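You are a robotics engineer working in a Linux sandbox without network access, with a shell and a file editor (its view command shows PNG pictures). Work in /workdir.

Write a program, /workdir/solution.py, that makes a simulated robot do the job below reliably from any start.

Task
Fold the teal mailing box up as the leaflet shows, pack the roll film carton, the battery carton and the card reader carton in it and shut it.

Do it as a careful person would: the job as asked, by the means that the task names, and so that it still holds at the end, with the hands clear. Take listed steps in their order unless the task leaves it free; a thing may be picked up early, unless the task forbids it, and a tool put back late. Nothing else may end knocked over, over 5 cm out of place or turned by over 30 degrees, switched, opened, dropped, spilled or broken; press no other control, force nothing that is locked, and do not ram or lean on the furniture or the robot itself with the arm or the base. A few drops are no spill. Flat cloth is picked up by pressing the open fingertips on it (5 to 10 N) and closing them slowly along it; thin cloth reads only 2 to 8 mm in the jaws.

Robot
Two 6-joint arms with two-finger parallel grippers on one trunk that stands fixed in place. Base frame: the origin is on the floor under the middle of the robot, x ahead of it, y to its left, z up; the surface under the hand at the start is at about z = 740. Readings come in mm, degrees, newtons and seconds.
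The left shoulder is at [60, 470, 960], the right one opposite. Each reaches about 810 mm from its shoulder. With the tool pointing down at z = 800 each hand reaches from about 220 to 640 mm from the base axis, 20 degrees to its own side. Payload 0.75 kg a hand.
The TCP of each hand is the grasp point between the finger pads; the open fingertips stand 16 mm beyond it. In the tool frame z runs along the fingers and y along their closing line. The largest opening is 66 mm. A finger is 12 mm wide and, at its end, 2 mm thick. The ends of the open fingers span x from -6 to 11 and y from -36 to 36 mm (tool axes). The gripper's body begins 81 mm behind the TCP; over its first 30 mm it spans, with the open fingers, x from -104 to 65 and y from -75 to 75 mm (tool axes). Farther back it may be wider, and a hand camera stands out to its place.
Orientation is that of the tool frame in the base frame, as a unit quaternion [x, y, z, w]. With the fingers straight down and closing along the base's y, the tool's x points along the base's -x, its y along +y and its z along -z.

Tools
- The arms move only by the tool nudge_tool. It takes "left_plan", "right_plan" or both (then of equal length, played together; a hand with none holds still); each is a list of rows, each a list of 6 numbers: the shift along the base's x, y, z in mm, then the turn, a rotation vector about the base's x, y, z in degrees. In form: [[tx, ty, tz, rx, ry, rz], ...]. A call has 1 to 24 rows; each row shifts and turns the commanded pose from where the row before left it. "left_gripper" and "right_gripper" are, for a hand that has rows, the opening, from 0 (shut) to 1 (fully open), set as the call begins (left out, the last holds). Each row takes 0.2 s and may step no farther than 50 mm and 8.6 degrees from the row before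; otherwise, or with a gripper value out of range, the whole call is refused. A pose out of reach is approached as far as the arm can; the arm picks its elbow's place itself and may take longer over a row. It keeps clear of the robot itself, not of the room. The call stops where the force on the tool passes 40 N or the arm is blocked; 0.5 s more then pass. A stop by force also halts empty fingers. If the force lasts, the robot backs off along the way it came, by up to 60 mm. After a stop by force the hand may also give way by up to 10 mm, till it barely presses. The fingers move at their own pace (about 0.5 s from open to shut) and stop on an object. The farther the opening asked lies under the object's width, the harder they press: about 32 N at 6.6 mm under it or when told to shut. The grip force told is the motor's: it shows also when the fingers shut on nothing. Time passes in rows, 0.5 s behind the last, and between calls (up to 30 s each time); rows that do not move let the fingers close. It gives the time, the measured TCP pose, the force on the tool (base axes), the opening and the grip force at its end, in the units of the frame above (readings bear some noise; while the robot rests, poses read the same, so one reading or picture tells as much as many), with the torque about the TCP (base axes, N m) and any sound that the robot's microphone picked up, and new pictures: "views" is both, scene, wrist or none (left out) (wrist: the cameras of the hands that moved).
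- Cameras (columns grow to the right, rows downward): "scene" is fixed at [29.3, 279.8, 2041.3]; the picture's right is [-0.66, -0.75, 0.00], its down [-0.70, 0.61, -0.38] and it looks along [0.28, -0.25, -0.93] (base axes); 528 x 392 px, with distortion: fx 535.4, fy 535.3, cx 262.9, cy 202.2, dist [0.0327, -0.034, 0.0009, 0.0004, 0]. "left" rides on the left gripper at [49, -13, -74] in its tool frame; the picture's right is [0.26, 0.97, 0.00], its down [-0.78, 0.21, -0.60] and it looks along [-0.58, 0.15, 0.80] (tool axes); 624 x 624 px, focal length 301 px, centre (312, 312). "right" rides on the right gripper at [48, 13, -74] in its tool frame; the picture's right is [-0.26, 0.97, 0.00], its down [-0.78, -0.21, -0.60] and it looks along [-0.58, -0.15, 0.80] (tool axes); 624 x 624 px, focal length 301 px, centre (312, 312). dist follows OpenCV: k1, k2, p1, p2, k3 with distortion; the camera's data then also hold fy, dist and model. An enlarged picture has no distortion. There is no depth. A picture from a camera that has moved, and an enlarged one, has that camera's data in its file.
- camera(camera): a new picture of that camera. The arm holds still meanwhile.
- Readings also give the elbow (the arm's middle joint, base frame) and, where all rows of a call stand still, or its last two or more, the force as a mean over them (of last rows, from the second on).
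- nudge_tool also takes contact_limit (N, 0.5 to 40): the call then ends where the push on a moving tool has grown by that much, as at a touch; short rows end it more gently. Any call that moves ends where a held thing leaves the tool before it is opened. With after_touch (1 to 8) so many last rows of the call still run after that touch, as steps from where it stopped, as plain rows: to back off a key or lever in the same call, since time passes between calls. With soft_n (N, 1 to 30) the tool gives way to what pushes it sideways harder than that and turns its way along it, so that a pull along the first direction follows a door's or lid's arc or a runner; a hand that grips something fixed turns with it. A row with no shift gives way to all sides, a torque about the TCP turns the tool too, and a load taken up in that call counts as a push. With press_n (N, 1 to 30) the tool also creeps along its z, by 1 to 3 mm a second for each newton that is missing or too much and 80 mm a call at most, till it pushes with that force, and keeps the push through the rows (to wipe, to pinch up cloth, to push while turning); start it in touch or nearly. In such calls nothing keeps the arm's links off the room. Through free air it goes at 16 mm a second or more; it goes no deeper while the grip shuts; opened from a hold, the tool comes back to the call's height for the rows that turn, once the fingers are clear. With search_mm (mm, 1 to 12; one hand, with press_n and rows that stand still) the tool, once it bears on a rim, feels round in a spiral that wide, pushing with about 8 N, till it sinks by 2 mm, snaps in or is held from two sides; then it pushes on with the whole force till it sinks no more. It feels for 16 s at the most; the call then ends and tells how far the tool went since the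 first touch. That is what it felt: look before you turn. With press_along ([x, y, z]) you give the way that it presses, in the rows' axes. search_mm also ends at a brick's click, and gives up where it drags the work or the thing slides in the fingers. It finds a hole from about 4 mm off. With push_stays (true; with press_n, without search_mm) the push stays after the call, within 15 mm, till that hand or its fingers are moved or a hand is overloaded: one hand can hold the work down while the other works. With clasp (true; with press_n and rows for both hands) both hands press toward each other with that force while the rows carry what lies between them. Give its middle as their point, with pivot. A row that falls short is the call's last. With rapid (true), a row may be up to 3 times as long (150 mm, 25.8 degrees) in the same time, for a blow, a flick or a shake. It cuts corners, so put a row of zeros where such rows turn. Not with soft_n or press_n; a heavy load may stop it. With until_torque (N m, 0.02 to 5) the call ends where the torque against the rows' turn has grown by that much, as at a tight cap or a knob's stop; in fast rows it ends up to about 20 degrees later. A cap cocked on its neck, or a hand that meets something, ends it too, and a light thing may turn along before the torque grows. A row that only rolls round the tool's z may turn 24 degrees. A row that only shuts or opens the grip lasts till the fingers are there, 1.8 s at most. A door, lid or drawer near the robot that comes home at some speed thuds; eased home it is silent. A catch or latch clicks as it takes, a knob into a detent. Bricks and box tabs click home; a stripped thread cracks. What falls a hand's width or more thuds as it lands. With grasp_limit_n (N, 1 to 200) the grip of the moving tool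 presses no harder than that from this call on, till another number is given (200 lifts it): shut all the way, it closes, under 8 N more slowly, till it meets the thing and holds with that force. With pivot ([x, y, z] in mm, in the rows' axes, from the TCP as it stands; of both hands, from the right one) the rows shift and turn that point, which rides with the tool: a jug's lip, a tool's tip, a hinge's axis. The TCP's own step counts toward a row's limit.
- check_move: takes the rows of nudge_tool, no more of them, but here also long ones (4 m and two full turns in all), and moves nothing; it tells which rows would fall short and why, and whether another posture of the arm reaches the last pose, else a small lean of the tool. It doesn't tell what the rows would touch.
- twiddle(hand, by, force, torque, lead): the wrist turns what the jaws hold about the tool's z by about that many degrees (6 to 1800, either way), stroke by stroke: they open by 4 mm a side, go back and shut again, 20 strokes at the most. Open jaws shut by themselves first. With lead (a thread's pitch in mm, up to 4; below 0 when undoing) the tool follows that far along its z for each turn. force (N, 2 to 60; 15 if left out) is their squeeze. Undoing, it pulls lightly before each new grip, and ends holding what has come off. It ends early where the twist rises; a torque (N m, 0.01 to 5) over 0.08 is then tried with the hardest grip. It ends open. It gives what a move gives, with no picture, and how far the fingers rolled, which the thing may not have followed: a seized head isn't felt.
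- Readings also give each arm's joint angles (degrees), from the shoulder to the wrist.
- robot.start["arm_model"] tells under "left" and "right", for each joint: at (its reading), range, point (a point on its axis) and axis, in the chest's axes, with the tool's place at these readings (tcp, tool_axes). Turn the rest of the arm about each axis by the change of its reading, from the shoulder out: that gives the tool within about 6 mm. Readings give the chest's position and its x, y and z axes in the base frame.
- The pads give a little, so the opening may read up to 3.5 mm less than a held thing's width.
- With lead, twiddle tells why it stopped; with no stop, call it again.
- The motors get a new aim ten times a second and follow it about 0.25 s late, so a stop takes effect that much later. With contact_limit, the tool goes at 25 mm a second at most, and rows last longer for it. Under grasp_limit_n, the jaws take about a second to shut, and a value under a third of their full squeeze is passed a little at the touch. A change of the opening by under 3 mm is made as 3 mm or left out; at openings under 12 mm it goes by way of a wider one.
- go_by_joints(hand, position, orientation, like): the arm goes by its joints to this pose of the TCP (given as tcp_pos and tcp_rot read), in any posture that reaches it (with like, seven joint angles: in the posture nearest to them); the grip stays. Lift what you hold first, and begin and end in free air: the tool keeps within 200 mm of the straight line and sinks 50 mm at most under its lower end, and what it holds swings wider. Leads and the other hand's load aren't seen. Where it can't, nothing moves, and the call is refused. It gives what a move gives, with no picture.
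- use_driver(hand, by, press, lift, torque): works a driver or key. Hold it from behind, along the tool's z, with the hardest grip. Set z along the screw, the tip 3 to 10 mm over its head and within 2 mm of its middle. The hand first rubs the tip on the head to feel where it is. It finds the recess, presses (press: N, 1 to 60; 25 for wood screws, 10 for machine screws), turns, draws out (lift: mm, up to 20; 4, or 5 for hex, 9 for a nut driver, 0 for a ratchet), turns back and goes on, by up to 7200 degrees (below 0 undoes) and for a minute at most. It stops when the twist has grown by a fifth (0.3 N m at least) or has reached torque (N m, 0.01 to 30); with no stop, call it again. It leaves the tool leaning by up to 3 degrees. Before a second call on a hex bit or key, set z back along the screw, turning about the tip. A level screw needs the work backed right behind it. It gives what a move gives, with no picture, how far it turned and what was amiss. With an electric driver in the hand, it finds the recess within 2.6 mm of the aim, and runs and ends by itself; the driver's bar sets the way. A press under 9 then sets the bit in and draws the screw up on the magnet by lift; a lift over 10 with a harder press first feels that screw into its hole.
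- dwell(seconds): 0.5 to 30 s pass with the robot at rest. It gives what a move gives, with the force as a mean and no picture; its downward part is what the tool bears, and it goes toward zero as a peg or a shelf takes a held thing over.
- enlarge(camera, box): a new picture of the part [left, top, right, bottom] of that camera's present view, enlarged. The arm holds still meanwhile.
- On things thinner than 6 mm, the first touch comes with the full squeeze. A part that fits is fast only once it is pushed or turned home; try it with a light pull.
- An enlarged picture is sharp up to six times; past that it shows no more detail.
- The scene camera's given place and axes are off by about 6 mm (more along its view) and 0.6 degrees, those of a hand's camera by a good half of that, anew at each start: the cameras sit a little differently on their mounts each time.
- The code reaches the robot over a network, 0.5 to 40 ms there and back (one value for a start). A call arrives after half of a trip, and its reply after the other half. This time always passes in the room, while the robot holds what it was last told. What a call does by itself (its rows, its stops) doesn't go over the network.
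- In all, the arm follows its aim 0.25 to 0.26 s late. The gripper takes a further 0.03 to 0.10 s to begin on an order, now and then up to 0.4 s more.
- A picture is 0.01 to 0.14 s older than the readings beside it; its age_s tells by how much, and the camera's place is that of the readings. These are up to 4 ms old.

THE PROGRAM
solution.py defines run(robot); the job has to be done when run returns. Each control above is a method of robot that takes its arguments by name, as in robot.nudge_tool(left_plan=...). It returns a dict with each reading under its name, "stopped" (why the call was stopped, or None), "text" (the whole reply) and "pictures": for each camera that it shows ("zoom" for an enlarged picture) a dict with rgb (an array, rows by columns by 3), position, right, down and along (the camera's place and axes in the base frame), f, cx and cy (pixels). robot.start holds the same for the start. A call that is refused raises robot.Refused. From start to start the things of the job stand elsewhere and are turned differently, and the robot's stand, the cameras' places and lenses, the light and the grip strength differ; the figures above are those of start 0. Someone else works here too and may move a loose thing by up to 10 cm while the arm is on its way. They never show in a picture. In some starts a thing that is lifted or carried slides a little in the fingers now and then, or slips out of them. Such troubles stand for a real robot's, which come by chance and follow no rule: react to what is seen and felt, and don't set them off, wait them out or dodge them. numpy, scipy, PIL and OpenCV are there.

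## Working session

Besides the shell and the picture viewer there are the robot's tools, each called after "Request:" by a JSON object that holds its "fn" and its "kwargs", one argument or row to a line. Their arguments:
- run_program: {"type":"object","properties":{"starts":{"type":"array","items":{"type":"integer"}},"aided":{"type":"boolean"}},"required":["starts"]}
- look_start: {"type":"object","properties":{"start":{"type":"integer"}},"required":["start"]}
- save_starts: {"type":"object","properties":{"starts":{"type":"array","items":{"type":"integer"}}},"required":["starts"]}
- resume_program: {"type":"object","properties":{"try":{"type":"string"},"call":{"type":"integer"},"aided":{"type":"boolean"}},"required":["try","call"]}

Start 0 reads:
t: 0.0
left_tcp_pos: [288.5, 31.3, 1073.5]
left_tcp_rot: [0.001, 1.0, 0.005, -0.003]
left_force: [0.5, -0.1, 0.1]
left_torque: [0.04, -0.01, 0.0]
left_opening: 65.9
left_gripper_force: 0.0
left_joint angles: [62.5, 32.5, 0.0, 39.6, 0.1, 108.6, 62.4]
left_elbow: [158.1, 282.1, 1181.0]
right_tcp_pos: [403.3, -365.2, 1015.1]
right_tcp_rot: [-0.001, 1.0, -0.002, -0.003]
right_force: [0.0, -0.6, 0.6]
right_torque: [0.0, 0.01, 0.04]
right_opening: 65.9
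right_gripper_force: 0.1
right_joint angles: [17.0, 0.8, 0.0, 97.7, 0.0, 82.0, 16.9]
right_elbow: [121.2, -450.9, 1259.1]
chest position: [0.2, -0.2, 959.8]
chest axes: [[1.0, 0.0, 0.0], [0.0, 1.0, 0.0], [0.0, 0.0, 1.0]]
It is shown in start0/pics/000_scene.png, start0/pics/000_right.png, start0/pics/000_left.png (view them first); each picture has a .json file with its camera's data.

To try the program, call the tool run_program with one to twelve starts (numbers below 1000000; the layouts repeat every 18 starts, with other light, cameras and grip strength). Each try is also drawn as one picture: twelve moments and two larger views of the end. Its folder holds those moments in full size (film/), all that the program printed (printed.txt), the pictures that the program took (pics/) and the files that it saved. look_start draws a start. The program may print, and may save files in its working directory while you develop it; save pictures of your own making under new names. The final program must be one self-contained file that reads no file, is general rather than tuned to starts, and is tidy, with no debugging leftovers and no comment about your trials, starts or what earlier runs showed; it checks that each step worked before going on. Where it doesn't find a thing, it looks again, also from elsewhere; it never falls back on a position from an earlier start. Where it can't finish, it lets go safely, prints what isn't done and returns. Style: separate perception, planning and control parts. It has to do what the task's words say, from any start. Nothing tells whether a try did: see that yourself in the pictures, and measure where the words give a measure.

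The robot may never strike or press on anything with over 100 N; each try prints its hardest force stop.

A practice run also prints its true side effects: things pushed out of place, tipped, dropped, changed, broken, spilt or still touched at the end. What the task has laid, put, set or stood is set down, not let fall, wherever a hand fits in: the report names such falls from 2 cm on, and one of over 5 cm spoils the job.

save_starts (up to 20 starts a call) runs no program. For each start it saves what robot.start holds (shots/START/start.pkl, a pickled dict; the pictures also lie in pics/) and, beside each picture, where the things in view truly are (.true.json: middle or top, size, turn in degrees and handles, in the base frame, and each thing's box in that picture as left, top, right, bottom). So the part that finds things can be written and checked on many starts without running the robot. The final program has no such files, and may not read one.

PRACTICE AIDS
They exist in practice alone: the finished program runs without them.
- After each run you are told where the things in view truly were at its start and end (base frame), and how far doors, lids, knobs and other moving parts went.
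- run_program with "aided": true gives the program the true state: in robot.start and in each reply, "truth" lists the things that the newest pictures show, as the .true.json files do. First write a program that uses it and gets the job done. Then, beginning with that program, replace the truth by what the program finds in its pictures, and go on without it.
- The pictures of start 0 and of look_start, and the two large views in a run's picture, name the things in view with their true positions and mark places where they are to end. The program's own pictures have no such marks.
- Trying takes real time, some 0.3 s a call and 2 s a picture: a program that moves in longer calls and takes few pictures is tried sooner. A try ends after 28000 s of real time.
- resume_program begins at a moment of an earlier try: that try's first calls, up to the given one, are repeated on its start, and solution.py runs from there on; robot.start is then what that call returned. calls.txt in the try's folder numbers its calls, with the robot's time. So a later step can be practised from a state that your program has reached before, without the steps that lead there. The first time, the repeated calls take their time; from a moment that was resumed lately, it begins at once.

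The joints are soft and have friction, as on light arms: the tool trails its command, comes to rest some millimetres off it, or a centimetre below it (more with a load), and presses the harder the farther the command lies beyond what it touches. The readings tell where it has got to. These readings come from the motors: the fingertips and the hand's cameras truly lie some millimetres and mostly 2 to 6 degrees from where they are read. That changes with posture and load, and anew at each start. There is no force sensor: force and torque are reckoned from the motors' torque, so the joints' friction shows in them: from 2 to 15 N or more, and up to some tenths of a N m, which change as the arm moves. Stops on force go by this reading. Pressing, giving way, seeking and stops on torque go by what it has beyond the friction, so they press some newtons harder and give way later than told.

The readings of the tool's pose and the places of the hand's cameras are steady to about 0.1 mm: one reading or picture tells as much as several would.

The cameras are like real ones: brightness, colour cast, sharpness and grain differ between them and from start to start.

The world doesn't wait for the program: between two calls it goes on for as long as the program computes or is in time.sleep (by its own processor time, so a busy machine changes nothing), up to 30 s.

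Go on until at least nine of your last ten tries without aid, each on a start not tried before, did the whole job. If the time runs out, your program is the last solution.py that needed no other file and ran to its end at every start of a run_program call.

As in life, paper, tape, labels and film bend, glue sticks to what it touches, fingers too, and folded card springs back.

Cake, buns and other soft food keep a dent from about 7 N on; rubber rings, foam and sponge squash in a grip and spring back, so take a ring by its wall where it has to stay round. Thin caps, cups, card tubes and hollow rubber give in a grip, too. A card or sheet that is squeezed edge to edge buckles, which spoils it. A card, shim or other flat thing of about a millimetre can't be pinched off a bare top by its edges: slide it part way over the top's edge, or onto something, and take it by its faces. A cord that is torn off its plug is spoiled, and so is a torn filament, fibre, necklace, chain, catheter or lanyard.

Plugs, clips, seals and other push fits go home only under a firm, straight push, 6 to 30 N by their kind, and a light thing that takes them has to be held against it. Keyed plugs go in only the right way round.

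```bash
cd /workdir; ls -laR . | head -50; cat start0/pics/*.json; nproc; free -g; python3 -V
```

```text
.:
total 16
drwxr-xr-x  4 agent agent 4096 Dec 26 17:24 .
drwxr-xr-x 22 root  root  4096 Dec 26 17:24 ..
drwxr-xr-x  2 agent agent 4096 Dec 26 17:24 pics
drwxr-xr-x  3 agent agent 4096 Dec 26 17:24 start0

./pics:
total 8
drwxr-xr-x 2 agent agent 4096 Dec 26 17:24 .
drwxr-xr-x 4 agent agent 4096 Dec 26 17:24 ..

./start0:
total 12
drwxr-xr-x 3 agent agent 4096 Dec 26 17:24 .
drwxr-xr-x 4 agent agent 4096 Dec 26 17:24 ..
drwxr-xr-x 2 agent agent 4096 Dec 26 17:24 pics

./start0/pics:
total 1220
drwxr-xr-x 2 agent agent   4096 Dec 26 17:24 .
drwxr-xr-x 3 agent agent   4096 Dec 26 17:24 ..
-rw-r--r-- 1 agent agent    195 Jan  1  1970 000_left.json
-rw-r--r-- 1 agent agent 511573 Jan  1  1970 000_left.png
-rw-r--r-- 1 agent agent    197 Jan  1  1970 000_right.json
-rw-r--r-- 1 agent agent 435452 Jan  1  1970 000_right.png
-rw-r--r-- 1 agent agent    272 Jan  1  1970 000_scene.json
-rw-r--r-- 1 agent agent 274875 Jan  1  1970 000_scene.png
{"position": [240.6, 17.4, 1146.5], "right": [-0.2534, 0.9672, 0.0116], "down": [0.7812, 0.1976, 0.5922], "along": [0.5706, 0.1591, -0.8057], "f": 301.3, "cx": 312.0, "cy": 312.0, "age_s": 0.038}{"position": [355.3, -351.8, 1088.6], "right": [0.255, 0.9669, -0.0064], "down": [0.7821, -0.2024, 0.5893], "along": [0.5686, -0.1553, -0.8078], "f": 301.3, "cx": 312.0, "cy": 312.0, "age_s": 0.04}{"position": [29.3, 279.8, 2041.3], "right": [-0.6574, -0.7536, 0.0], "down": [-0.6978, 0.6087, -0.3775], "along": [0.2845, -0.2482, -0.926], "f": 535.4, "cx": 262.9, "cy": 202.2, "fy": 535.3, "dist": [0.0327, -0.034, 0.0009, 0.0004, 0], "model": "radial", "age_s": 0.025}2
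               total        used        free      shared  buff/cache   available
Mem:               3           0           3           0           0           3
Swap:              0           0           0
Python 3.13.15
```

View /workdir/start0/pics/000_scene.png

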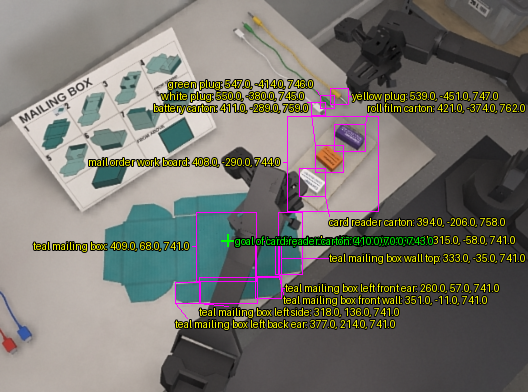

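View /workdir/start0/pics/000_right.png

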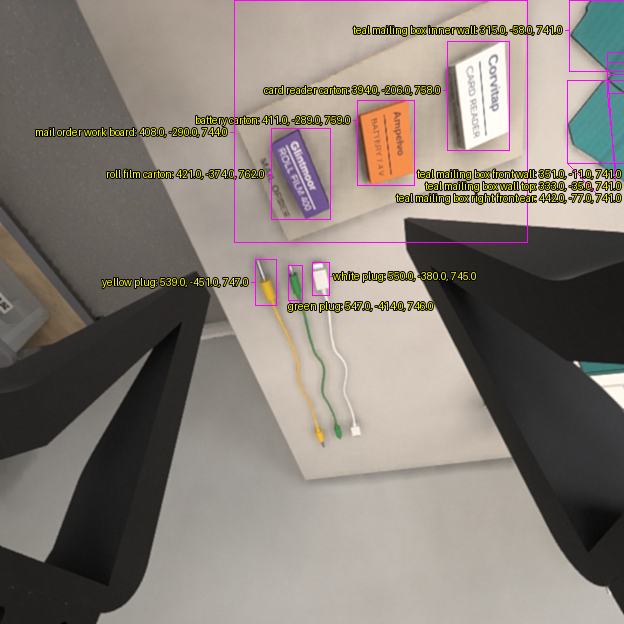

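View /workdir/start0/pics/000_left.png

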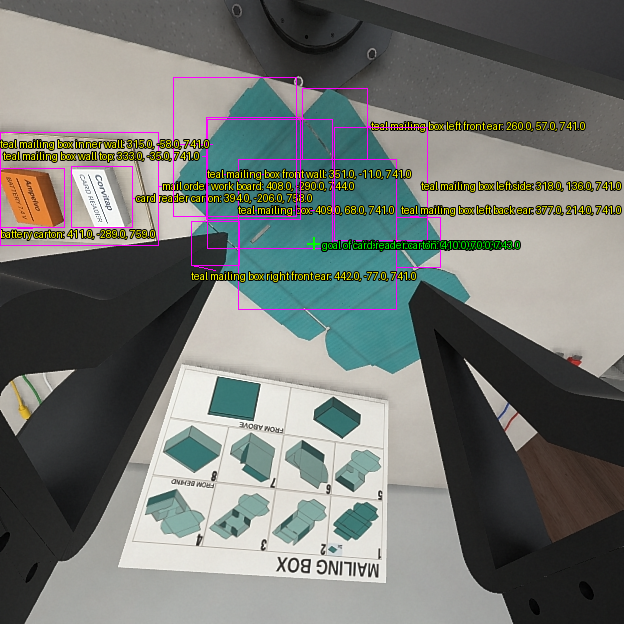

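Request:
{"fn": "save_starts", "kwargs": {
  "starts": [0,1,2,3,4,5,6,7,8,9,10,11,12,13,14,15,16,17]
}}

```text
shots/0: start.pkl, pics/000_scene.true.json, pics/000_right.true.json, pics/000_left.true.json
shots/1: start.pkl, pics/000_scene.true.json, pics/000_right.true.json, pics/000_left.true.json
shots/2: start.pkl, pics/000_scene.true.json, pics/000_right.true.json, pics/000_left.true.json
shots/3: start.pkl, pics/000_scene.true.json, pics/000_right.true.json, pics/000_left.true.json
shots/4: start.pkl, pics/000_scene.true.json, pics/000_right.true.json, pics/000_left.true.json
shots/5: start.pkl, pics/000_scene.true.json, pics/000_right.true.json, pics/000_left.true.json
shots/6: start.pkl, pics/000_scene.true.json, pics/000_right.true.json, pics/000_left.true.json
shots/7: start.pkl, pics/000_scene.true.json, pics/000_right.true.json, pics/000_left.true.json
shots/8: start.pkl, pics/000_scene.true.json, pics/000_right.true.json, pics/000_left.true.json
shots/9: start.pkl, pics/000_scene.true.json, pics/000_right.true.json, pics/000_left.true.json
shots/10: start.pkl, pics/000_scene.true.json, pics/000_right.true.json, pics/000_left.true.json
shots/11: start.pkl, pics/000_scene.true.json, pics/000_right.true.json, pics/000_left.true.json
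shots/12: start.pkl, pics/000_scene.true.json, pics/000_right.true.json, pics/000_left.true.json
shots/13: start.pkl, pics/000_scene.true.json, pics/000_right.true.json, pics/000_left.true.json
shots/14: start.pkl, pics/000_scene.true.json, pics/000_right.true.json, pics/000_left.true.json
shots/15: start.pkl, pics/000_scene.true.json, pics/000_right.true.json, pics/000_left.true.json
shots/16: start.pkl, pics/000_scene.true.json, pics/000_right.true.json, pics/000_left.true.json
shots/17: start.pkl, pics/000_scene.true.json, pics/000_right.true.json, pics/000_left.true.json
```

```bash
cd /workdir; ls -la shots/0 shots/0/pics; cat shots/0/pics/000_scene.true.json; echo; python3 -c "
import pickle,numpy as np
d=pickle.load(open('shots/0/start.pkl','rb'))
for k,v in d.items():
    if k=='pictures':
        for c,p in v.items(): print(c,{a:(b.shape if hasattr(b,'shape') else b) for a,b in p.items()})
    else: print(k,v)
"; pip list 2>/dev/null
```

```text
shots/0:
total 2908
drwxr-xr-x  3 agent agent    4096 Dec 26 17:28 .
drwxr-xr-x 20 agent agent    4096 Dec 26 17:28 ..
drwxr-xr-x  2 agent agent    4096 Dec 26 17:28 pics
-rw-r--r--  1 agent agent 2961907 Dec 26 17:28 start.pkl

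shots/0/pics:
total 1208
drwxr-xr-x 2 agent agent   4096 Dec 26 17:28 .
drwxr-xr-x 3 agent agent   4096 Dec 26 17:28 ..
-rw-r--r-- 1 agent agent    195 Jan  1  1970 000_left.json
-rw-r--r-- 1 agent agent 508028 Jan  1  1970 000_left.png
-rw-r--r-- 1 agent agent   3073 Jan  1  1970 000_left.true.json
-rw-r--r-- 1 agent agent    197 Jan  1  1970 000_right.json
-rw-r--r-- 1 agent agent 433253 Jan  1  1970 000_right.png
-rw-r--r-- 1 agent agent   3070 Jan  1  1970 000_right.true.json
-rw-r--r-- 1 agent agent    272 Jan  1  1970 000_scene.json
-rw-r--r-- 1 agent agent 256335 Jan  1  1970 000_scene.png
-rw-r--r-- 1 agent agent   3166 Jan  1  1970 000_scene.true.json
{"time_s": 0.0, "things": [{"name": "teal mailing box", "centre": [409.0, 68.0, 741.0], "size": [173.0, 143.0, 3.0], "yaw": -37.0, "tilt": 0, "foot_top_z": [740.0, 743.0], "box": [196, 212, 256, 281]}, {"name": "roll film carton", "centre": [421.0, -374.0, 762.0], "size": [75.0, 28.0, 28.0], "yaw": 12.0, "tilt": 0, "foot_top_z": [748.0, 776.0], "box": [334, 124, 365, 151]}, {"name": "teal mailing box inside", "top": [410.0, 70.0, 743.0], "size": [146.0, 106.0], "yaw": -37.0}, {"name": "battery carton", "centre": [411.0, -289.0, 759.0], "size": [60.0, 42.0, 22.0], "yaw": 3.0, "tilt": 0, "foot_top_z": [748.0, 770.0], "box": [315, 145, 343, 172]}, {"name": "card reader carton", "centre": [394.0, -206.0, 758.0], "size": [68.0, 38.0, 20.0], "yaw": 11.0, "tilt": 0, "foot_top_z": [748.0, 768.0], "box": [299, 168, 325, 196]}, {"name": "mail order work board", "centre": [408.0, -290.0, 744.0], "size": [130.0, 260.0, 8.0], "yaw": 8.0, "tilt": 0, "foot_top_z": [740.0, 748.0], "box": [287, 116, 378, 211]}, {"name": "white plug", "centre": [550.0, -380.0, 745.0], "size": [17.0, 11.0, 47.0], "yaw": -90.0, "tilt": 90, "foot_top_z":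 [740.0, 751.0], "box": [311, 102, 325, 115]}, {"name": "green plug", "centre": [547.0, -414.0, 746.0], "size": [12.0, 12.0, 52.0], "yaw": -90.0, "tilt": 90, "foot_top_z": [739.0, 753.0], "box": [320, 95, 334, 108]}, {"name": "yellow plug", "centre": [539.0, -451.0, 747.0], "size": [14.0, 14.0, 68.0], "yaw": -90.0, "tilt": 90, "foot_top_z": [739.0, 755.0], "box": [330, 88, 348, 104]}, {"name": "teal mailing box left front ear", "centre": [260.0, 57.0, 741.0], "handles": [[255.0, 33.0, 741.0]], "moves": "turns", "axis": [-0.8, 0.6, 0.0], "pivot": [277.0, 81.0, 741.0], "now": -0.0, "shut_open": [90.0, 0.0], "box": [255, 276, 281, 298]}, {"name": "teal mailing box front wall", "centre": [351.0, -11.0, 741.0], "moves": "turns", "axis": [-0.8, 0.6, 0.0], "pivot": [367.0, 11.0, 741.0], "now": -0.0, "shut_open": [90.0, 0.0], "box": [255, 241, 279, 277]}, {"name": "teal mailing box wall top", "centre": [333.0, -35.0, 741.0], "moves": "turns", "axis": [-0.8, 0.6, 0.0], "pivot": [335.0, -32.0, 741.0], "now": -0.0, "shut_open": [90.0, 0.0], "box": [275, 245, 281, 274]}, {"name": "teal mailing box inner wall", "centre": [315.0, -58.0, 741.0], "handles": [[304.0, -73.0, 741.0]], "moves": "turns", "axis": [-0.8, 0.6, 0.0], "pivot": [331.0, -37.0, 741.0], "now": -0.0, "shut_open": [90.0, 0.0], "box": [278, 212, 302, 274]}, {"name": "teal mailing box left side", "centre": [318.0, 136.0, 741.0], "moves": "turns", "axis": [0.6, 0.8, 0.0], "pivot": [340.0, 120.0, 741.0], "now": -0.0, "shut_open": [90.0, 0.0], "box": [199, 277, 257, 303]}, {"name": "teal mailing box right front ear", "centre": [442.0, -77.0, 741.0], "handles": [[425.0, -93.0, 741.0]], "moves": "turns", "axis": [-0.8, 0.6, 0.0], "pivot": [460.0, -54.0, 741.0], "now": -0.0, "shut_open": [90.0, 0.0]}, {"name": "teal mailing box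 left back ear", "centre": [377.0, 214.0, 741.0], "handles": [[399.0, 226.0, 741.0]], "moves": "turns", "axis": [0.8, -0.6, 0.0], "pivot": [358.0, 191.0, 741.0], "now": 0.0, "shut_open": [90.0, 0.0], "box": [175, 282, 200, 303]}]}
stopped None
text t: 0.0
left_tcp_pos: [288.5, 31.3, 1073.5]
left_tcp_rot: [0.001, 1.0, 0.005, -0.003]
left_force: [0.5, -0.1, 0.1]
left_torque: [0.04, -0.01, 0.0]
left_opening: 65.9
left_gripper_force: 0.0
left_joint angles: [62.5, 32.5, 0.0, 39.6, 0.1, 108.6, 62.4]
left_elbow: [158.1, 282.1, 1181.0]
right_tcp_pos: [403.3, -365.2, 1015.1]
right_tcp_rot: [-0.001, 1.0, -0.002, -0.003]
right_force: [0.0, -0.6, 0.6]
right_torque: [0.0, 0.01, 0.04]
right_opening: 65.9
right_gripper_force: 0.1
right_joint angles: [17.0, 0.8, 0.0, 97.7, 0.0, 82.0, 16.9]
right_elbow: [121.2, -450.9, 1259.1]
chest position: [0.2, -0.2, 959.8]
chest axes: [[1.0, 0.0, 0.0], [0.0, 1.0, 0.0], [0.0, 0.0, 1.0]]
t 0.0
left_tcp_pos [288.5, 31.3, 1073.5]
left_tcp_rot [0.001, 1.0, 0.005, -0.003]
left_force [0.5, -0.1, 0.1]
left_torque [0.04, -0.01, 0.0]
left_opening 65.9
left_gripper_force 0.0
left_joint angles [62.5, 32.5, 0.0, 39.6, 0.1, 108.6, 62.4]
left_elbow [158.1, 282.1, 1181.0]
right_tcp_pos [403.3, -365.2, 1015.1]
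right_tcp_rot [-0.001, 1.0, -0.002, -0.003]
right_force [0.0, -0.6, 0.6]
right_torque [0.0, 0.01, 0.04]
right_opening 65.9
right_gripper_force 0.1
right_joint angles [17.0, 0.8, 0.0, 97.7, 0.0, 82.0, 16.9]
right_elbow [121.2, -450.9, 1259.1]
chest position [0.2, -0.2, 959.8]
chest axes [[1.0, 0.0, 0.0], [0.0, 1.0, 0.0], [0.0, 0.0, 1.0]]
scene {'position': (3,), 'right': (3,), 'down': (3,), 'along': (3,), 'f': 535.4, 'cx': 262.9, 'cy': 202.2, 'fy': 535.3, 'dist': (5,), 'model': 'radial', 'age_s': 0.025, 'rgb': (392, 528, 3)}
right {'position': (3,), 'right': (3,), 'down': (3,), 'along': (3,), 'f': 301.3, 'cx': 312.0, 'cy': 312.0, 'age_s': 0.04, 'rgb': (624, 624, 3)}
left {'position': (3,), 'right': (3,), 'down': (3,), 'along': (3,), 'f': 301.3, 'cx': 312.0, 'cy': 312.0, 'age_s': 0.038, 'rgb': (624, 624, 3)}
arm_model {'left': {'at': [62.47, 32.54, 0.0, 39.55, 0.06, 108.61, 62.35], 'range': [[-175.0, 175.0], [-104.0, 70.0], [0.0, 0.0], [2.0, 178.0], [-175.0, 175.0], [-105.0, 126.0], [-175.0, 175.0]], 'point': [[60.0, 470.0, -48.0], [60.0, 470.0, 0.0], [60.0, 470.0, 0.0], [157.8, 282.4, 220.9], [245.7, 113.6, 282.4], [289.7, 29.2, 313.1], [289.0, 30.3, 208.4]], 'axis': [[0.0, 0.0, -1.0], [0.8868, 0.4622, 0.0], [0.0, 0.0, 0.0], [0.8868, 0.4622, 0.0], [-0.4398, 0.8438, -0.3075], [0.887, 0.4619, -0.0011], [0.0065, -0.0103, 0.9999]], 'slides': [False, False, False, False, False, False, False], 'tcp': [288.5, 31.3, 113.4], 'tool_axes': [[-1.0, 0.0016, 0.0058], [0.0017, 0.9999, 0.0103], [-0.0057, 0.0103, -0.9999]]}, 'right': {'at': [17.01, 0.82, 0.0, 97.7, -0.04, 82.01, 16.87], 'range': [[-175.0, 175.0], [-104.0, 70.0], [0.0, 0.0], [2.0, 178.0], [-175.0, 175.0], [-105.0, 126.0], [-175.0, 175.0]], 'point': [[60.0, -470.0, -48.1], [60.0, -470.0, 0.0], [60.0, -470.0, 0.0], [121.0, -451.3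, 299.1], [310.2, -393.5, 269.5], [404.8, -364.5, 254.7], [403.9, -364.9, 150.0]], 'axis': [[0.0, 0.0, 1.0], [-0.2925, 0.9563, 0.0], [0.0, 0.0, 0.0], [-0.2925, 0.9563, 0.0], [0.9457, 0.2893, -0.148], [-0.2926, 0.9562, -0.0007], [-0.0086, -0.0033, -1.0]], 'slides': [False, False, False, False, False, False, False], 'tcp': [403.1, -365.2, 55.0], 'tool_axes': [[-1.0, -0.0016, 0.0078], [-0.0017, 1.0, -0.0033], [-0.0078, -0.0033, -1.0]]}}
```

```bash
cd /workdir; mkdir -p tmp; python3 -c "
import cv2,numpy as np
ims=[cv2.imread(f'shots/{i}/pics/000_scene.png') for i in range(18)]
for i,m in enumerate(ims): cv2.putText(m,str(i),(5,25),0,0.9,(0,0,255),2); print(m.shape)
for k in range(2):
    cv2.imwrite(f'tmp/scenes{k}.png',np.vstack([np.hstack(ims[k*9+r*3:k*9+r*3+3]) for r in range(3)]))
"
```

```text
(392, 528, 3)
(392, 528, 3)
(392, 528, 3)
(392, 528, 3)
(392, 528, 3)
(392, 528, 3)
(392, 528, 3)
(392, 528, 3)
(392, 528, 3)
(392, 528, 3)
(392, 528, 3)
(392, 528, 3)
(392, 528, 3)
(392, 528, 3)
(392, 528, 3)
(392, 528, 3)
(392, 528, 3)
(392, 528, 3)
```

View /workdir/tmp/scenes0.png

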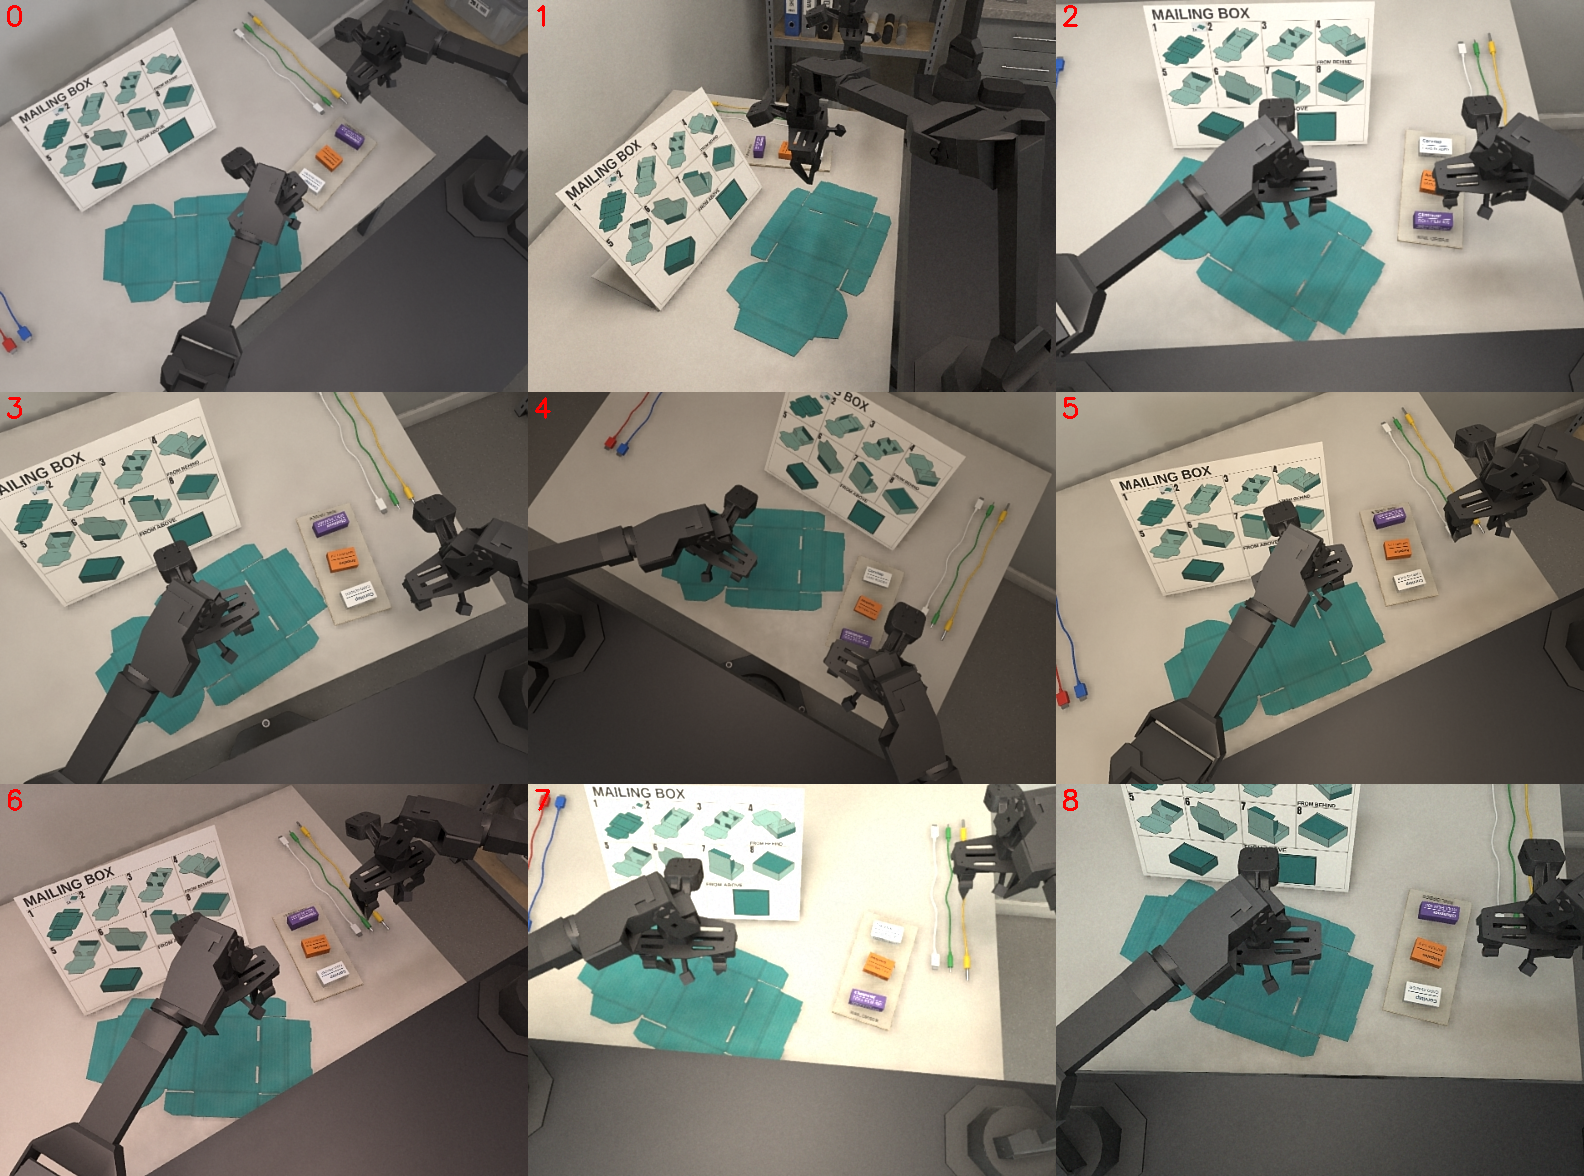

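View /workdir/tmp/scenes1.png

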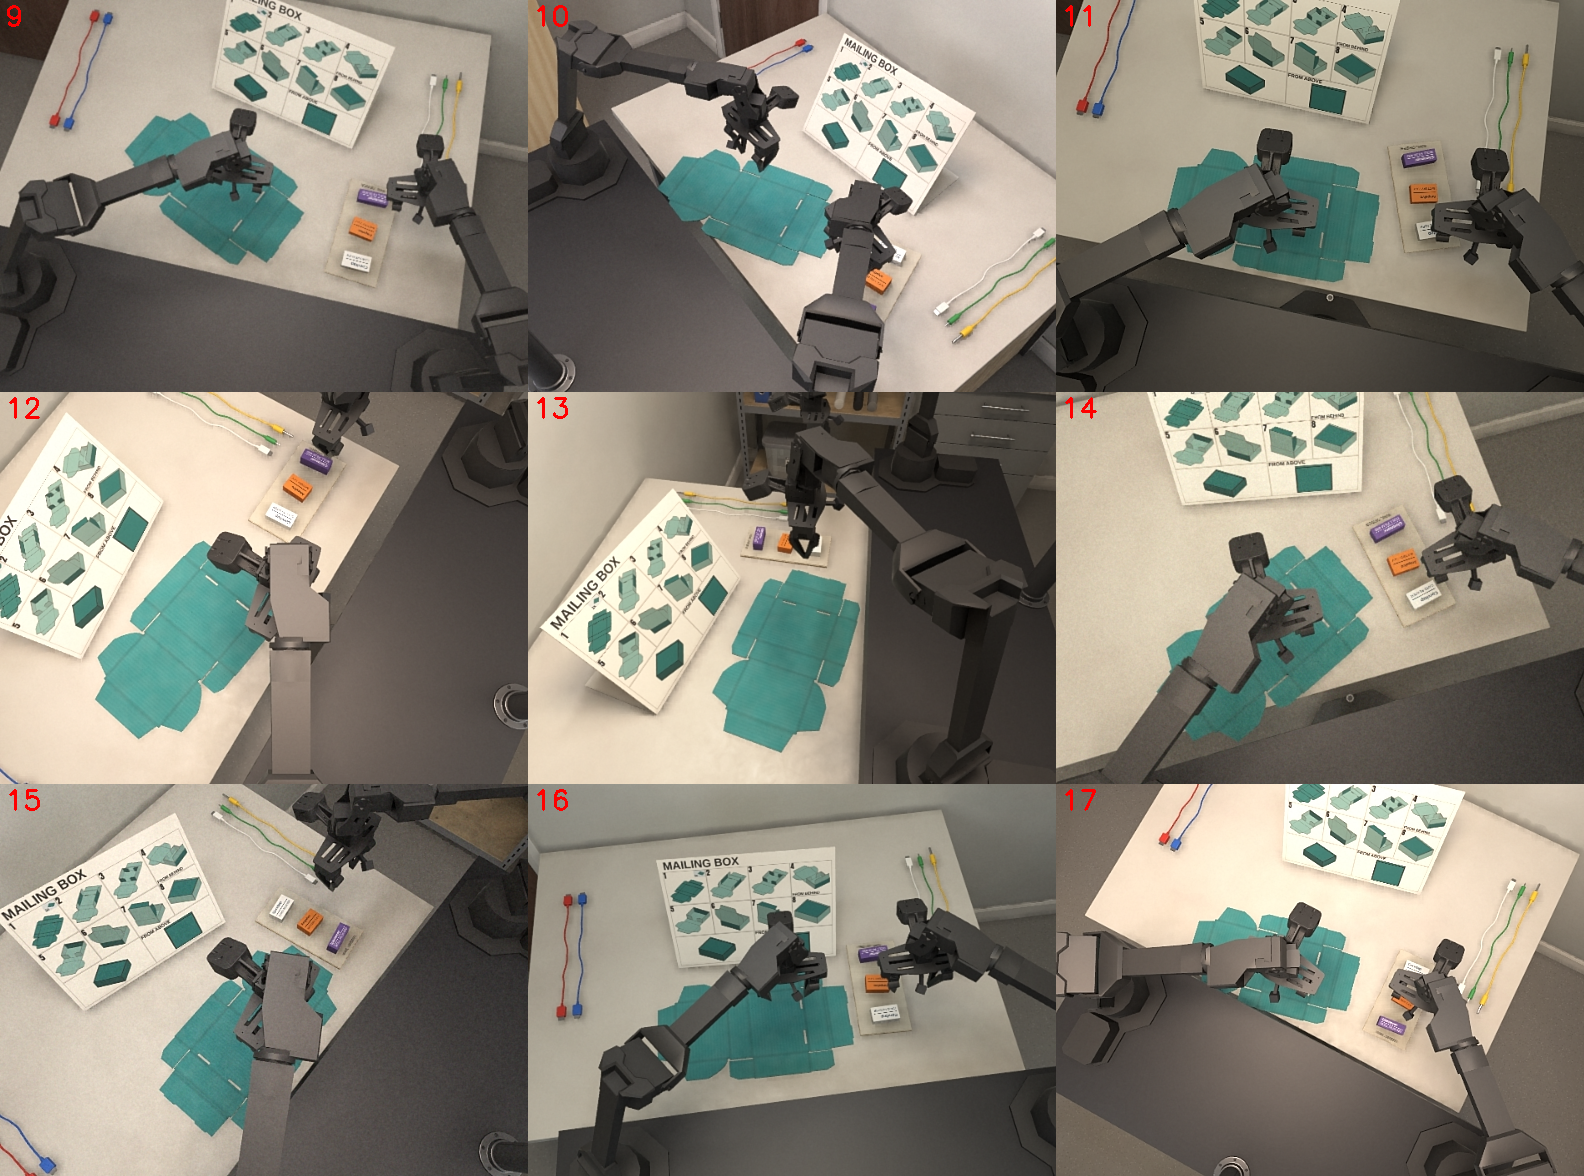

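```bash
cd /workdir; python3 -c "
import json,pickle
for i in range(18):
    T={}
    for c in ['scene','left','right']:
        for t in json.load(open(f'shots/{i}/pics/000_{c}.true.json'))['things']: T[t['name']]=t
    d=pickle.load(open(f'shots/{i}/start.pkl','rb'))
    print(i,d['left_tcp_pos'],d['right_tcp_pos'],d['chest position'])
    for n in ['teal mailing box','teal mailing box inside','roll film carton','battery carton','card reader carton','mail order work board']:
        t=T.get(n)
        if t: print('   ',n,t.get('centre',t.get('top')),t['size'],t['yaw'])
    print('    ',[n for n in T if 'teal' not in n and 'carton' not in n])
"
```

```text
0 [288.5, 31.3, 1073.5] [403.3, -365.2, 1015.1] [0.2, -0.2, 959.8]
    teal mailing box [409.0, 68.0, 741.0] [173.0, 143.0, 3.0] -37.0
    teal mailing box inside [410.0, 70.0, 743.0] [146.0, 106.0] -37.0
    roll film carton [421.0, -374.0, 762.0] [75.0, 28.0, 28.0] 12.0
    battery carton [411.0, -289.0, 759.0] [60.0, 42.0, 22.0] 3.0
    card reader carton [394.0, -206.0, 758.0] [68.0, 38.0, 20.0] 11.0
    mail order work board [408.0, -290.0, 744.0] [130.0, 260.0, 8.0] 8.0
     ['mail order work board', 'white plug', 'green plug', 'yellow plug']
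1 [392.9, 142.0, 970.3] [363.4, -207.1, 1021.1] [-0.1, 0.0, 960.0]
    teal mailing box [360.0, 111.0, 741.0] [173.0, 143.0, 3.0] -12.0
    teal mailing box inside [361.0, 112.0, 743.0] [146.0, 106.0] -12.0
    roll film carton [604.0, -172.0, 762.0] [75.0, 28.0, 28.0] 100.0
    battery carton [519.0, -177.0, 759.0] [60.0, 42.0, 22.0] 91.0
    card reader carton [435.0, -190.0, 758.0] [68.0, 38.0, 20.0] 99.0
     []
2 [344.1, 85.4, 1028.7] [360.1, -211.7, 988.0] [0.1, 0.0, 960.0]
    teal mailing box [366.0, 97.0, 741.0] [173.0, 143.0, 3.0] -34.0
    teal mailing box inside [367.0, 98.0, 743.0] [146.0, 106.0] -34.0
    roll film carton [409.0, -200.0, 762.0] [75.0, 28.0, 28.0] -96.0
    battery carton [492.0, -218.0, 759.0] [60.0, 42.0, 22.0] -105.0
    card reader carton [577.0, -229.0, 758.0] [68.0, 38.0, 20.0] -97.0
    mail order work board [493.0, -216.0, 744.0] [130.0, 260.0, 8.0] -100.0
     ['mail order work board', 'white plug', 'green plug']
3 [353.5, 26.3, 1020.4] [294.0, -336.3, 984.8] [0.1, 0.1, 959.9]
    teal mailing box [429.0, -24.0, 741.0] [173.0, 143.0, 3.0] 10.0
    teal mailing box inside [428.0, -22.0, 743.0] [146.0, 106.0] 10.0
    roll film carton [544.0, -299.0, 762.0] [75.0, 28.0, 28.0] 88.0
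    battery carton [459.0, -287.0, 759.0] [60.0, 42.0, 22.0] 79.0
    card reader carton [374.0, -284.0, 758.0] [68.0, 38.0, 20.0] 87.0
    mail order work board [459.0, -291.0, 744.0] [130.0, 260.0, 8.0] 84.0
     ['mail order work board']
4 [378.8, 177.0, 990.7] [318.9, -154.6, 1067.3] [-0.2, 0.1, 960.1]
    teal mailing box [487.0, 131.0, 741.0] [173.0, 143.0, 3.0] 26.0
    teal mailing box inside [487.0, 133.0, 743.0] [146.0, 106.0] 26.0
    roll film carton [401.0, -154.0, 762.0] [75.0, 28.0, 28.0] -78.0
    battery carton [485.0, -145.0, 759.0] [60.0, 42.0, 22.0] -87.0
    card reader carton [569.0, -129.0, 758.0] [68.0, 38.0, 20.0] -79.0
     []
5 [350.4, 55.7, 1033.7] [331.2, -256.0, 1071.4] [0.0, -0.0, 960.0]
    teal mailing box [352.0, 77.0, 741.0] [173.0, 143.0, 3.0] -2.0
    teal mailing box inside [352.0, 79.0, 743.0] [146.0, 106.0] -2.0
    roll film carton [536.0, -252.0, 762.0] [75.0, 28.0, 28.0] 82.0
    battery carton [453.0, -230.0, 759.0] [60.0, 42.0, 22.0] 73.0
    card reader carton [369.0, -217.0, 758.0] [68.0, 38.0, 20.0] 81.0
     ['mail order leaflet']
6 [272.7, 99.2, 1073.9] [342.4, -240.6, 1032.4] [0.0, -0.1, 959.9]
    teal mailing box [329.0, 103.0, 741.0] [173.0, 143.0, 3.0] -32.0
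    teal mailing box inside [330.0, 105.0, 743.0] [146.0, 106.0] -32.0
    roll film carton [537.0, -226.0, 762.0] [75.0, 28.0, 28.0] 85.0
    battery carton [453.0, -209.0, 759.0] [60.0, 42.0, 22.0] 76.0
    card reader carton [368.0, -201.0, 758.0] [68.0, 38.0, 20.0] 84.0
    mail order work board [453.0, -212.0, 744.0] [130.0, 260.0, 8.0] 81.0
     ['mail order work board', 'white plug', 'green plug', 'yellow plug']
7 [276.4, 87.8, 1065.8] [452.5, -371.7, 1052.9] [-0.1, 0.0, 960.0]
    teal mailing box [304.0, 108.0, 741.0] [173.0, 143.0, 3.0] -18.0
    teal mailing box inside [304.0, 110.0, 743.0] [146.0, 106.0] -18.0
    roll film carton [335.0, -228.0, 762.0] [75.0, 28.0, 28.0] -100.0
    battery carton [417.0, -251.0, 759.0] [60.0, 42.0, 22.0] -109.0
    card reader carton [500.0, -267.0, 758.0] [68.0, 38.0, 20.0] -101.0
    mail order work board [417.0, -248.0, 744.0] [130.0, 260.0, 8.0] -104.0
     ['white plug', 'green plug', 'yellow plug', 'mail order work board', 'white lead']
8 [321.9, 147.9, 1050.6] [367.3, -200.4, 1005.5] [0.0, 0.0, 960.0]
    teal mailing box [382.0, 172.0, 741.0] [173.0, 143.0, 3.0] -18.0
    teal mailing box inside [383.0, 173.0, 743.0] [146.0, 106.0] -18.0
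    roll film carton [508.0, -153.0, 762.0] [75.0, 28.0, 28.0] 81.0
    battery carton [425.0, -132.0, 759.0] [60.0, 42.0, 22.0] 72.0
    card reader carton [341.0, -118.0, 758.0] [68.0, 38.0, 20.0] 80.0
    mail order work board [425.0, -135.0, 744.0] [130.0, 260.0, 8.0] 77.0
     ['mail order work board', 'white plug', 'green plug', 'yellow plug']
9 [350.8, 49.4, 998.6] [385.2, -337.4, 969.7] [-0.2, 0.0, 960.0]
    teal mailing box [394.0, 89.0, 741.0] [173.0, 143.0, 3.0] -24.0
    teal mailing box inside [395.0, 90.0, 743.0] [146.0, 106.0] -24.0
    roll film carton [463.0, -272.0, 762.0] [75.0, 28.0, 28.0] 89.0
    battery carton [378.0, -262.0, 759.0] [60.0, 42.0, 22.0] 80.0
    card reader carton [293.0, -260.0, 758.0] [68.0, 38.0, 20.0] 88.0
    mail order work board [378.0, -265.0, 744.0] [130.0, 260.0, 8.0] 85.0
     ['mail order work board', 'white plug', 'green plug', 'yellow plug']
10 [340.0, 100.4, 1018.8] [365.6, -203.4, 974.1] [-0.2, 0.0, 960.0]
    teal mailing box [398.0, 139.0, 741.0] [173.0, 143.0, 3.0] 28.0
    teal mailing box inside [397.0, 140.0, 743.0] [146.0, 106.0] 28.0
    roll film carton [391.0, -219.0, 762.0] [75.0, 28.0, 28.0] -65.0
    battery carton [471.0, -191.0, 759.0] [60.0, 42.0, 22.0] -74.0
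    card reader carton [549.0, -156.0, 758.0] [68.0, 38.0, 20.0] -66.0
    mail order work board [470.0, -188.0, 744.0] [130.0, 260.0, 8.0] -69.0
     ['mail order work board', 'white plug', 'green plug']
11 [325.5, 140.5, 1023.0] [376.0, -182.0, 986.1] [0.0, -0.2, 959.9]
    teal mailing box [389.0, 128.0, 741.0] [173.0, 143.0, 3.0] 2.0
    teal mailing box inside [389.0, 130.0, 743.0] [146.0, 106.0] 2.0
    roll film carton [577.0, -126.0, 762.0] [75.0, 28.0, 28.0] 112.0
    battery carton [495.0, -150.0, 759.0] [60.0, 42.0, 22.0] 103.0
    card reader carton [416.0, -181.0, 758.0] [68.0, 38.0, 20.0] 111.0
    mail order work board [496.0, -153.0, 744.0] [130.0, 260.0, 8.0] 108.0
     ['mail order work board', 'white plug', 'green plug']
12 [266.6, 114.7, 1075.9] [354.8, -221.6, 1024.2] [0.2, -0.0, 960.0]
    teal mailing box [437.0, 149.0, 741.0] [173.0, 143.0, 3.0] -8.0
    teal mailing box inside [437.0, 151.0, 743.0] [146.0, 106.0] -8.0
    roll film carton [417.0, -311.0, 762.0] [75.0, 28.0, 28.0] 4.0
    battery carton [420.0, -226.0, 759.0] [60.0, 42.0, 22.0] -5.0
    card reader carton [415.0, -141.0, 758.0] [68.0, 38.0, 20.0] 3.0
    mail order work board [417.0, -226.0, 744.0] [130.0, 260.0, 8.0] 0.0
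     ['mail order work board', 'white plug', 'green plug', 'yellow plug']
13 [333.1, 121.5, 1043.0] [359.4, -214.9, 1031.7] [0.1, 0.1, 959.9]
    teal mailing box [341.0, 126.0, 741.0] [173.0, 143.0, 3.0] -11.0
    teal mailing box inside [341.0, 128.0, 743.0] [146.0, 106.0] -11.0
    roll film carton [502.0, -159.0, 762.0] [75.0, 28.0, 28.0] 93.0
    battery carton [417.0, -155.0, 759.0] [60.0, 42.0, 22.0] 84.0
    card reader carton [332.0, -159.0, 758.0] [68.0, 38.0, 20.0] 92.0
    mail order work board [417.0, -158.0, 744.0] [130.0, 260.0, 8.0] 89.0
     ['mail order work board', 'white plug', 'green plug', 'yellow plug']
14 [325.5, 140.2, 1052.9] [369.9, -193.7, 970.0] [0.1, 0.0, 960.1]
    teal mailing box [398.0, 127.0, 741.0] [173.0, 143.0, 3.0] 25.0
    teal mailing box inside [397.0, 129.0, 743.0] [146.0, 106.0] 25.0
    roll film carton [542.0, -146.0, 762.0] [75.0, 28.0, 28.0] 103.0
    battery carton [457.0, -157.0, 759.0] [60.0, 42.0, 22.0] 94.0
    card reader carton [374.0, -175.0, 758.0] [68.0, 38.0, 20.0] 102.0
    mail order work board [458.0, -160.0, 744.0] [130.0, 260.0, 8.0] 99.0
     ['mail order work board', 'white plug', 'green plug', 'yellow plug']
15 [265.7, 117.2, 1073.2] [366.3, -201.6, 1023.7] [0.0, -0.0, 960.0]
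    teal mailing box [346.0, 163.0, 741.0] [173.0, 143.0, 3.0] -180.0
    teal mailing box inside [346.0, 161.0, 743.0] [146.0, 106.0] -180.0
    roll film carton [329.0, -221.0, 762.0] [75.0, 28.0, 28.0] -79.0
    battery carton [414.0, -214.0, 759.0] [60.0, 42.0, 22.0] -88.0
    card reader carton [498.0, -199.0, 758.0] [68.0, 38.0, 20.0] -80.0
    mail order work board [413.0, -211.0, 744.0] [130.0, 260.0, 8.0] -83.0
     ['mail order work board', 'white plug', 'green plug']
16 [345.4, 78.5, 1034.1] [317.3, -158.1, 1071.3] [-0.0, 0.1, 960.0]
    teal mailing box [400.0, 106.0, 741.0] [173.0, 143.0, 3.0] -1.0
    teal mailing box inside [400.0, 108.0, 743.0] [146.0, 106.0] -1.0
    roll film carton [549.0, -167.0, 762.0] [75.0, 28.0, 28.0] 92.0
    battery carton [464.0, -161.0, 759.0] [60.0, 42.0, 22.0] 83.0
    card reader carton [379.0, -163.0, 758.0] [68.0, 38.0, 20.0] 91.0
    mail order work board [464.0, -164.0, 744.0] [130.0, 260.0, 8.0] 88.0
     ['mail order work board']
17 [277.6, 84.9, 1071.9] [371.6, -190.3, 969.0] [0.0, 0.0, 960.0]
    teal mailing box [329.0, 125.0, 741.0] [173.0, 143.0, 3.0] 13.0
    teal mailing box inside [329.0, 127.0, 743.0] [146.0, 106.0] 13.0
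    roll film carton [312.0, -198.0, 762.0] [75.0, 28.0, 28.0] -84.0
    battery carton [397.0, -199.0, 759.0] [60.0, 42.0, 22.0] -93.0
    card reader carton [482.0, -191.0, 758.0] [68.0, 38.0, 20.0] -85.0
    mail order work board [397.0, -196.0, 744.0] [130.0, 260.0, 8.0] -88.0
     ['mail order work board', 'white plug', 'green plug', 'yellow plug']
```

```bash
cd /workdir; cat > solution.py <<'EOF'
import numpy as np
def run(robot):
    print(robot.start.get('truth'))
    print([a for a in dir(robot) if not a.startswith('_')])
    r=robot.enlarge(camera='left', box=[110,350,400,590])
    for b in ([300,470,400,570],[250,470,350,570],[190,470,290,570],[130,470,230,570],[300,420,400,520],[250,420,350,520],[200,410,300,510],[145,400,245,500],[160,350,280,450],[280,370,390,460]):
        r=robot.enlarge(camera='left', box=b)
    r=robot.enlarge(camera='left', box=[160,60,480,380])
    print(r['text'])
    print({k:(v if k!='rgb' else v.shape) for k,v in r['pictures']['zoom'].items()})
    print(r.get('truth'))
EOF
```

```text
(no output)
```

Request:
{"fn": "run_program", "kwargs": {
  "starts": [0],
  "aided": true
}}

```text
start 0: the program ran to its end; ended at 1 s after 12 calls; force stops 0; side effects: none; picture: runs/002_start0/film.png
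truly, at the start (base frame, mm): teal mailing box middle [409.0, 68.0, 741.0], turned -37.0 degrees; roll film carton middle [421.0, -374.0, 762.0], turned 12.0 degrees; teal mailing box inside top [410.0, 70.0, 743.0], turned -37.0 degrees; battery carton middle [411.0, -289.0, 759.0], turned 3.0 degrees; card reader carton middle [394.0, -206.0, 758.0], turned 11.0 degrees; mail order work board middle [408.0, -290.0, 744.0], turned 8.0 degrees; white plug middle [550.0, -380.0, 745.0], turned -90.0 degrees; green plug middle [547.0, -414.0, 746.0], turned -90.0 degrees; yellow plug middle [539.0, -451.0, 747.0], turned -90.0 degrees; teal mailing box left front ear middle [260.0, 57.0, 741.0], turned to -0.0 degrees (shut 90.0, open 0.0); teal mailing box front wall middle [351.0, -11.0, 741.0], turned to -0.0 degrees (shut 90.0, open 0.0); teal mailing box wall top middle [333.0, -35.0, 741.0], turned to -0.0 degrees (shut 90.0, open 0.0); teal mailing box inner wall middle [315.0, -58.0, 741.0], turned to -0.0 degrees (shut 90.0, open 0.0); teal mailing box left side middle [318.0, 136.0, 741.0], turned to -0.0 degrees (shut 90.0, open 0.0); teal mailing box right front ear middle [442.0, -77.0, 741.0], turned to -0.0 degrees (shut 90.0, open 0.0); teal mailing box left back ear middle [377.0, 214.0, 741.0], turned to 0.0 degrees (shut 90.0, open 0.0)
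truly, at the end (base frame, mm): teal mailing box middle [409.0, 68.0, 741.0], turned -37.0 degrees; roll film carton middle [421.0, -374.0, 762.0], turned 12.0 degrees; teal mailing box inside top [410.0, 70.0, 743.0], turned -37.0 degrees; battery carton middle [411.0, -289.0, 759.0], turned 3.0 degrees; card reader carton middle [394.0, -206.0, 758.0], turned 11.0 degrees; mail order work board middle [408.0, -290.0, 744.0], turned 8.0 degrees; white plug middle [550.0, -380.0, 745.0], turned -90.0 degrees; green plug middle [547.0, -414.0, 746.0], turned -90.0 degrees; yellow plug middle [539.0, -451.0, 747.0], turned -90.0 degrees; teal mailing box left front ear middle [260.0, 57.0, 741.0], turned to -0.0 degrees (shut 90.0, open 0.0); teal mailing box front wall middle [351.0, -11.0, 741.0], turned to -0.0 degrees (shut 90.0, open 0.0); teal mailing box wall top middle [333.0, -35.0, 741.0], turned to -0.0 degrees (shut 90.0, open 0.0); teal mailing box inner wall middle [315.0, -58.0, 741.0], turned to -0.0 degrees (shut 90.0, open 0.0); teal mailing box left side middle [318.0, 136.0, 741.0], turned to -0.0 degrees (shut 90.0, open 0.0); teal mailing box right front ear middle [442.0, -77.0, 741.0], turned to -0.0 degrees (shut 90.0, open 0.0); teal mailing box left back ear middle [377.0, 214.0, 741.0], turned to 0.0 degrees (shut 90.0, open 0.0)
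truly, parts that move: teal mailing box left front ear turns from 90 (shut) to 0 (open) degrees: -0 at the start, -0 to -0 on the way, -0 at the end; teal mailing box front wall turns from 90 (shut) to 0 (open) degrees: -0 at the start, -0 to -0 on the way, -0 at the end; teal mailing box wall top turns from 90 (shut) to 0 (open) degrees: -0 at the start, -0 to -0 on the way, -0 at the end; teal mailing box inner wall turns from 90 (shut) to 0 (open) degrees: -0 at the start, -0 to -0 on the way, -0 at the end; teal mailing box left side turns from 90 (shut) to 0 (open) degrees: -0 at the start, -0 to -0 on the way, -0 at the end; teal mailing box right front ear turns from 90 (shut) to 0 (open) degrees: -0 at the start, -0 to -0 on the way, -0 at the end; teal mailing box left back ear turns from 90 (shut) to 0 (open) degrees: 0 at the start, 0 to 0 on the way, 0 at the end
, 'yaw': 12.0, 'tilt': 0, 'foot_top_z': [748.0, 776.0]}, {'name': 'teal mailing box inside', 'top': [410.0, 70.0, 743.0], 'size': [146.0, 106.0], 'yaw': -37.0}, {'name': 'battery carton', 'centre': [411.0, -289.0, 759.0], 'size': [60.0, 42.0, 22.0], 'yaw': 3.0, 'tilt': 0, 'foot_top_z': [748.0, 770.0]}, {'name': 'card reader carton', 'centre': [394.0, -206.0, 758.0], 'size': [68.0, 38.0, 20.0], 'yaw': 11.0, 'tilt': 0, 'foot_top_z': [748.0, 768.0]}, {'name': 'mail order work board', 'centre': [408.0, -290.0, 744.0], 'size': [130.0, 260.0, 8.0], 'yaw': 8.0, 'tilt': 0, 'foot_top_z': [740.0, 748.0]}, {'name': 'white plug', 'centre': [550.0, -380.0, 745.0], 'size': [17.0, 11.0, 47.0], 'yaw': -90.0, 'tilt': 90, 'foot_top_z': [740.0, 751.0]}, {'name': 'green plug', 'centre': [547.0, -414.0, 746.0], 'size': [12.0, 12.0, 52.0], 'yaw': -90.0, 'tilt': 90, 'foot_top_z': [739.0, 753.0]}, {'name': 'yellow plug', 'centre':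 [539.0, -451.0, 747.0], 'size': [14.0, 14.0, 68.0], 'yaw': -90.0, 'tilt': 90, 'foot_top_z': [739.0, 755.0]}, {'name': 'teal mailing box left front ear', 'centre': [260.0, 57.0, 741.0], 'handles': [[255.0, 33.0, 741.0]], 'moves': 'turns', 'axis': [-0.8, 0.6, 0.0], 'pivot': [277.0, 81.0, 741.0], 'now': -0.0, 'shut_open': [90.0, 0.0]}, {'name': 'teal mailing box front wall', 'centre': [351.0, -11.0, 741.0], 'moves': 'turns', 'axis': [-0.8, 0.6, 0.0], 'pivot': [367.0, 11.0, 741.0], 'now': -0.0, 'shut_open': [90.0, 0.0]}, {'name': 'teal mailing box wall top', 'centre': [333.0, -35.0, 741.0], 'moves': 'turns', 'axis': [-0.8, 0.6, 0.0], 'pivot': [335.0, -32.0, 741.0], 'now': -0.0, 'shut_open': [90.0, 0.0]}, {'name': 'teal mailing box inner wall', 'centre': [315.0, -58.0, 741.0], 'handles': [[304.0, -73.0, 741.0]], 'moves': 'turns', 'axis': [-0.8, 0.6, 0.0], 'pivot': [331.0, -37.0, 741.0], 'now': -0.0, 'shut_open': [90.0, 0.0]}, {'name': 'teal mailing box left side', 'centre': [318.0, 136.0, 741.0], 'moves': 'turns', 'axis': [0.6, 0.8, 0.0], 'pivot': [340.0, 120.0, 741.0], 'now': -0.0, 'shut_open': [90.0, 0.0]}, {'name': 'teal mailing box right front ear', 'centre': [442.0, -77.0, 741.0], 'handles': [[425.0, -93.0, 741.0]], 'moves': 'turns', 'axis': [-0.8, 0.6, 0.0], 'pivot': [460.0, -54.0, 741.0], 'now': -0.0, 'shut_open': [90.0, 0.0]}, {'name': 'teal mailing box left back ear', 'centre': [377.0, 214.0, 741.0], 'handles': [[399.0, 226.0, 741.0]], 'moves': 'turns', 'axis': [0.8, -0.6, 0.0], 'pivot': [358.0, 191.0, 741.0], 'now': 0.0, 'shut_open': [90.0, 0.0]}]
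```

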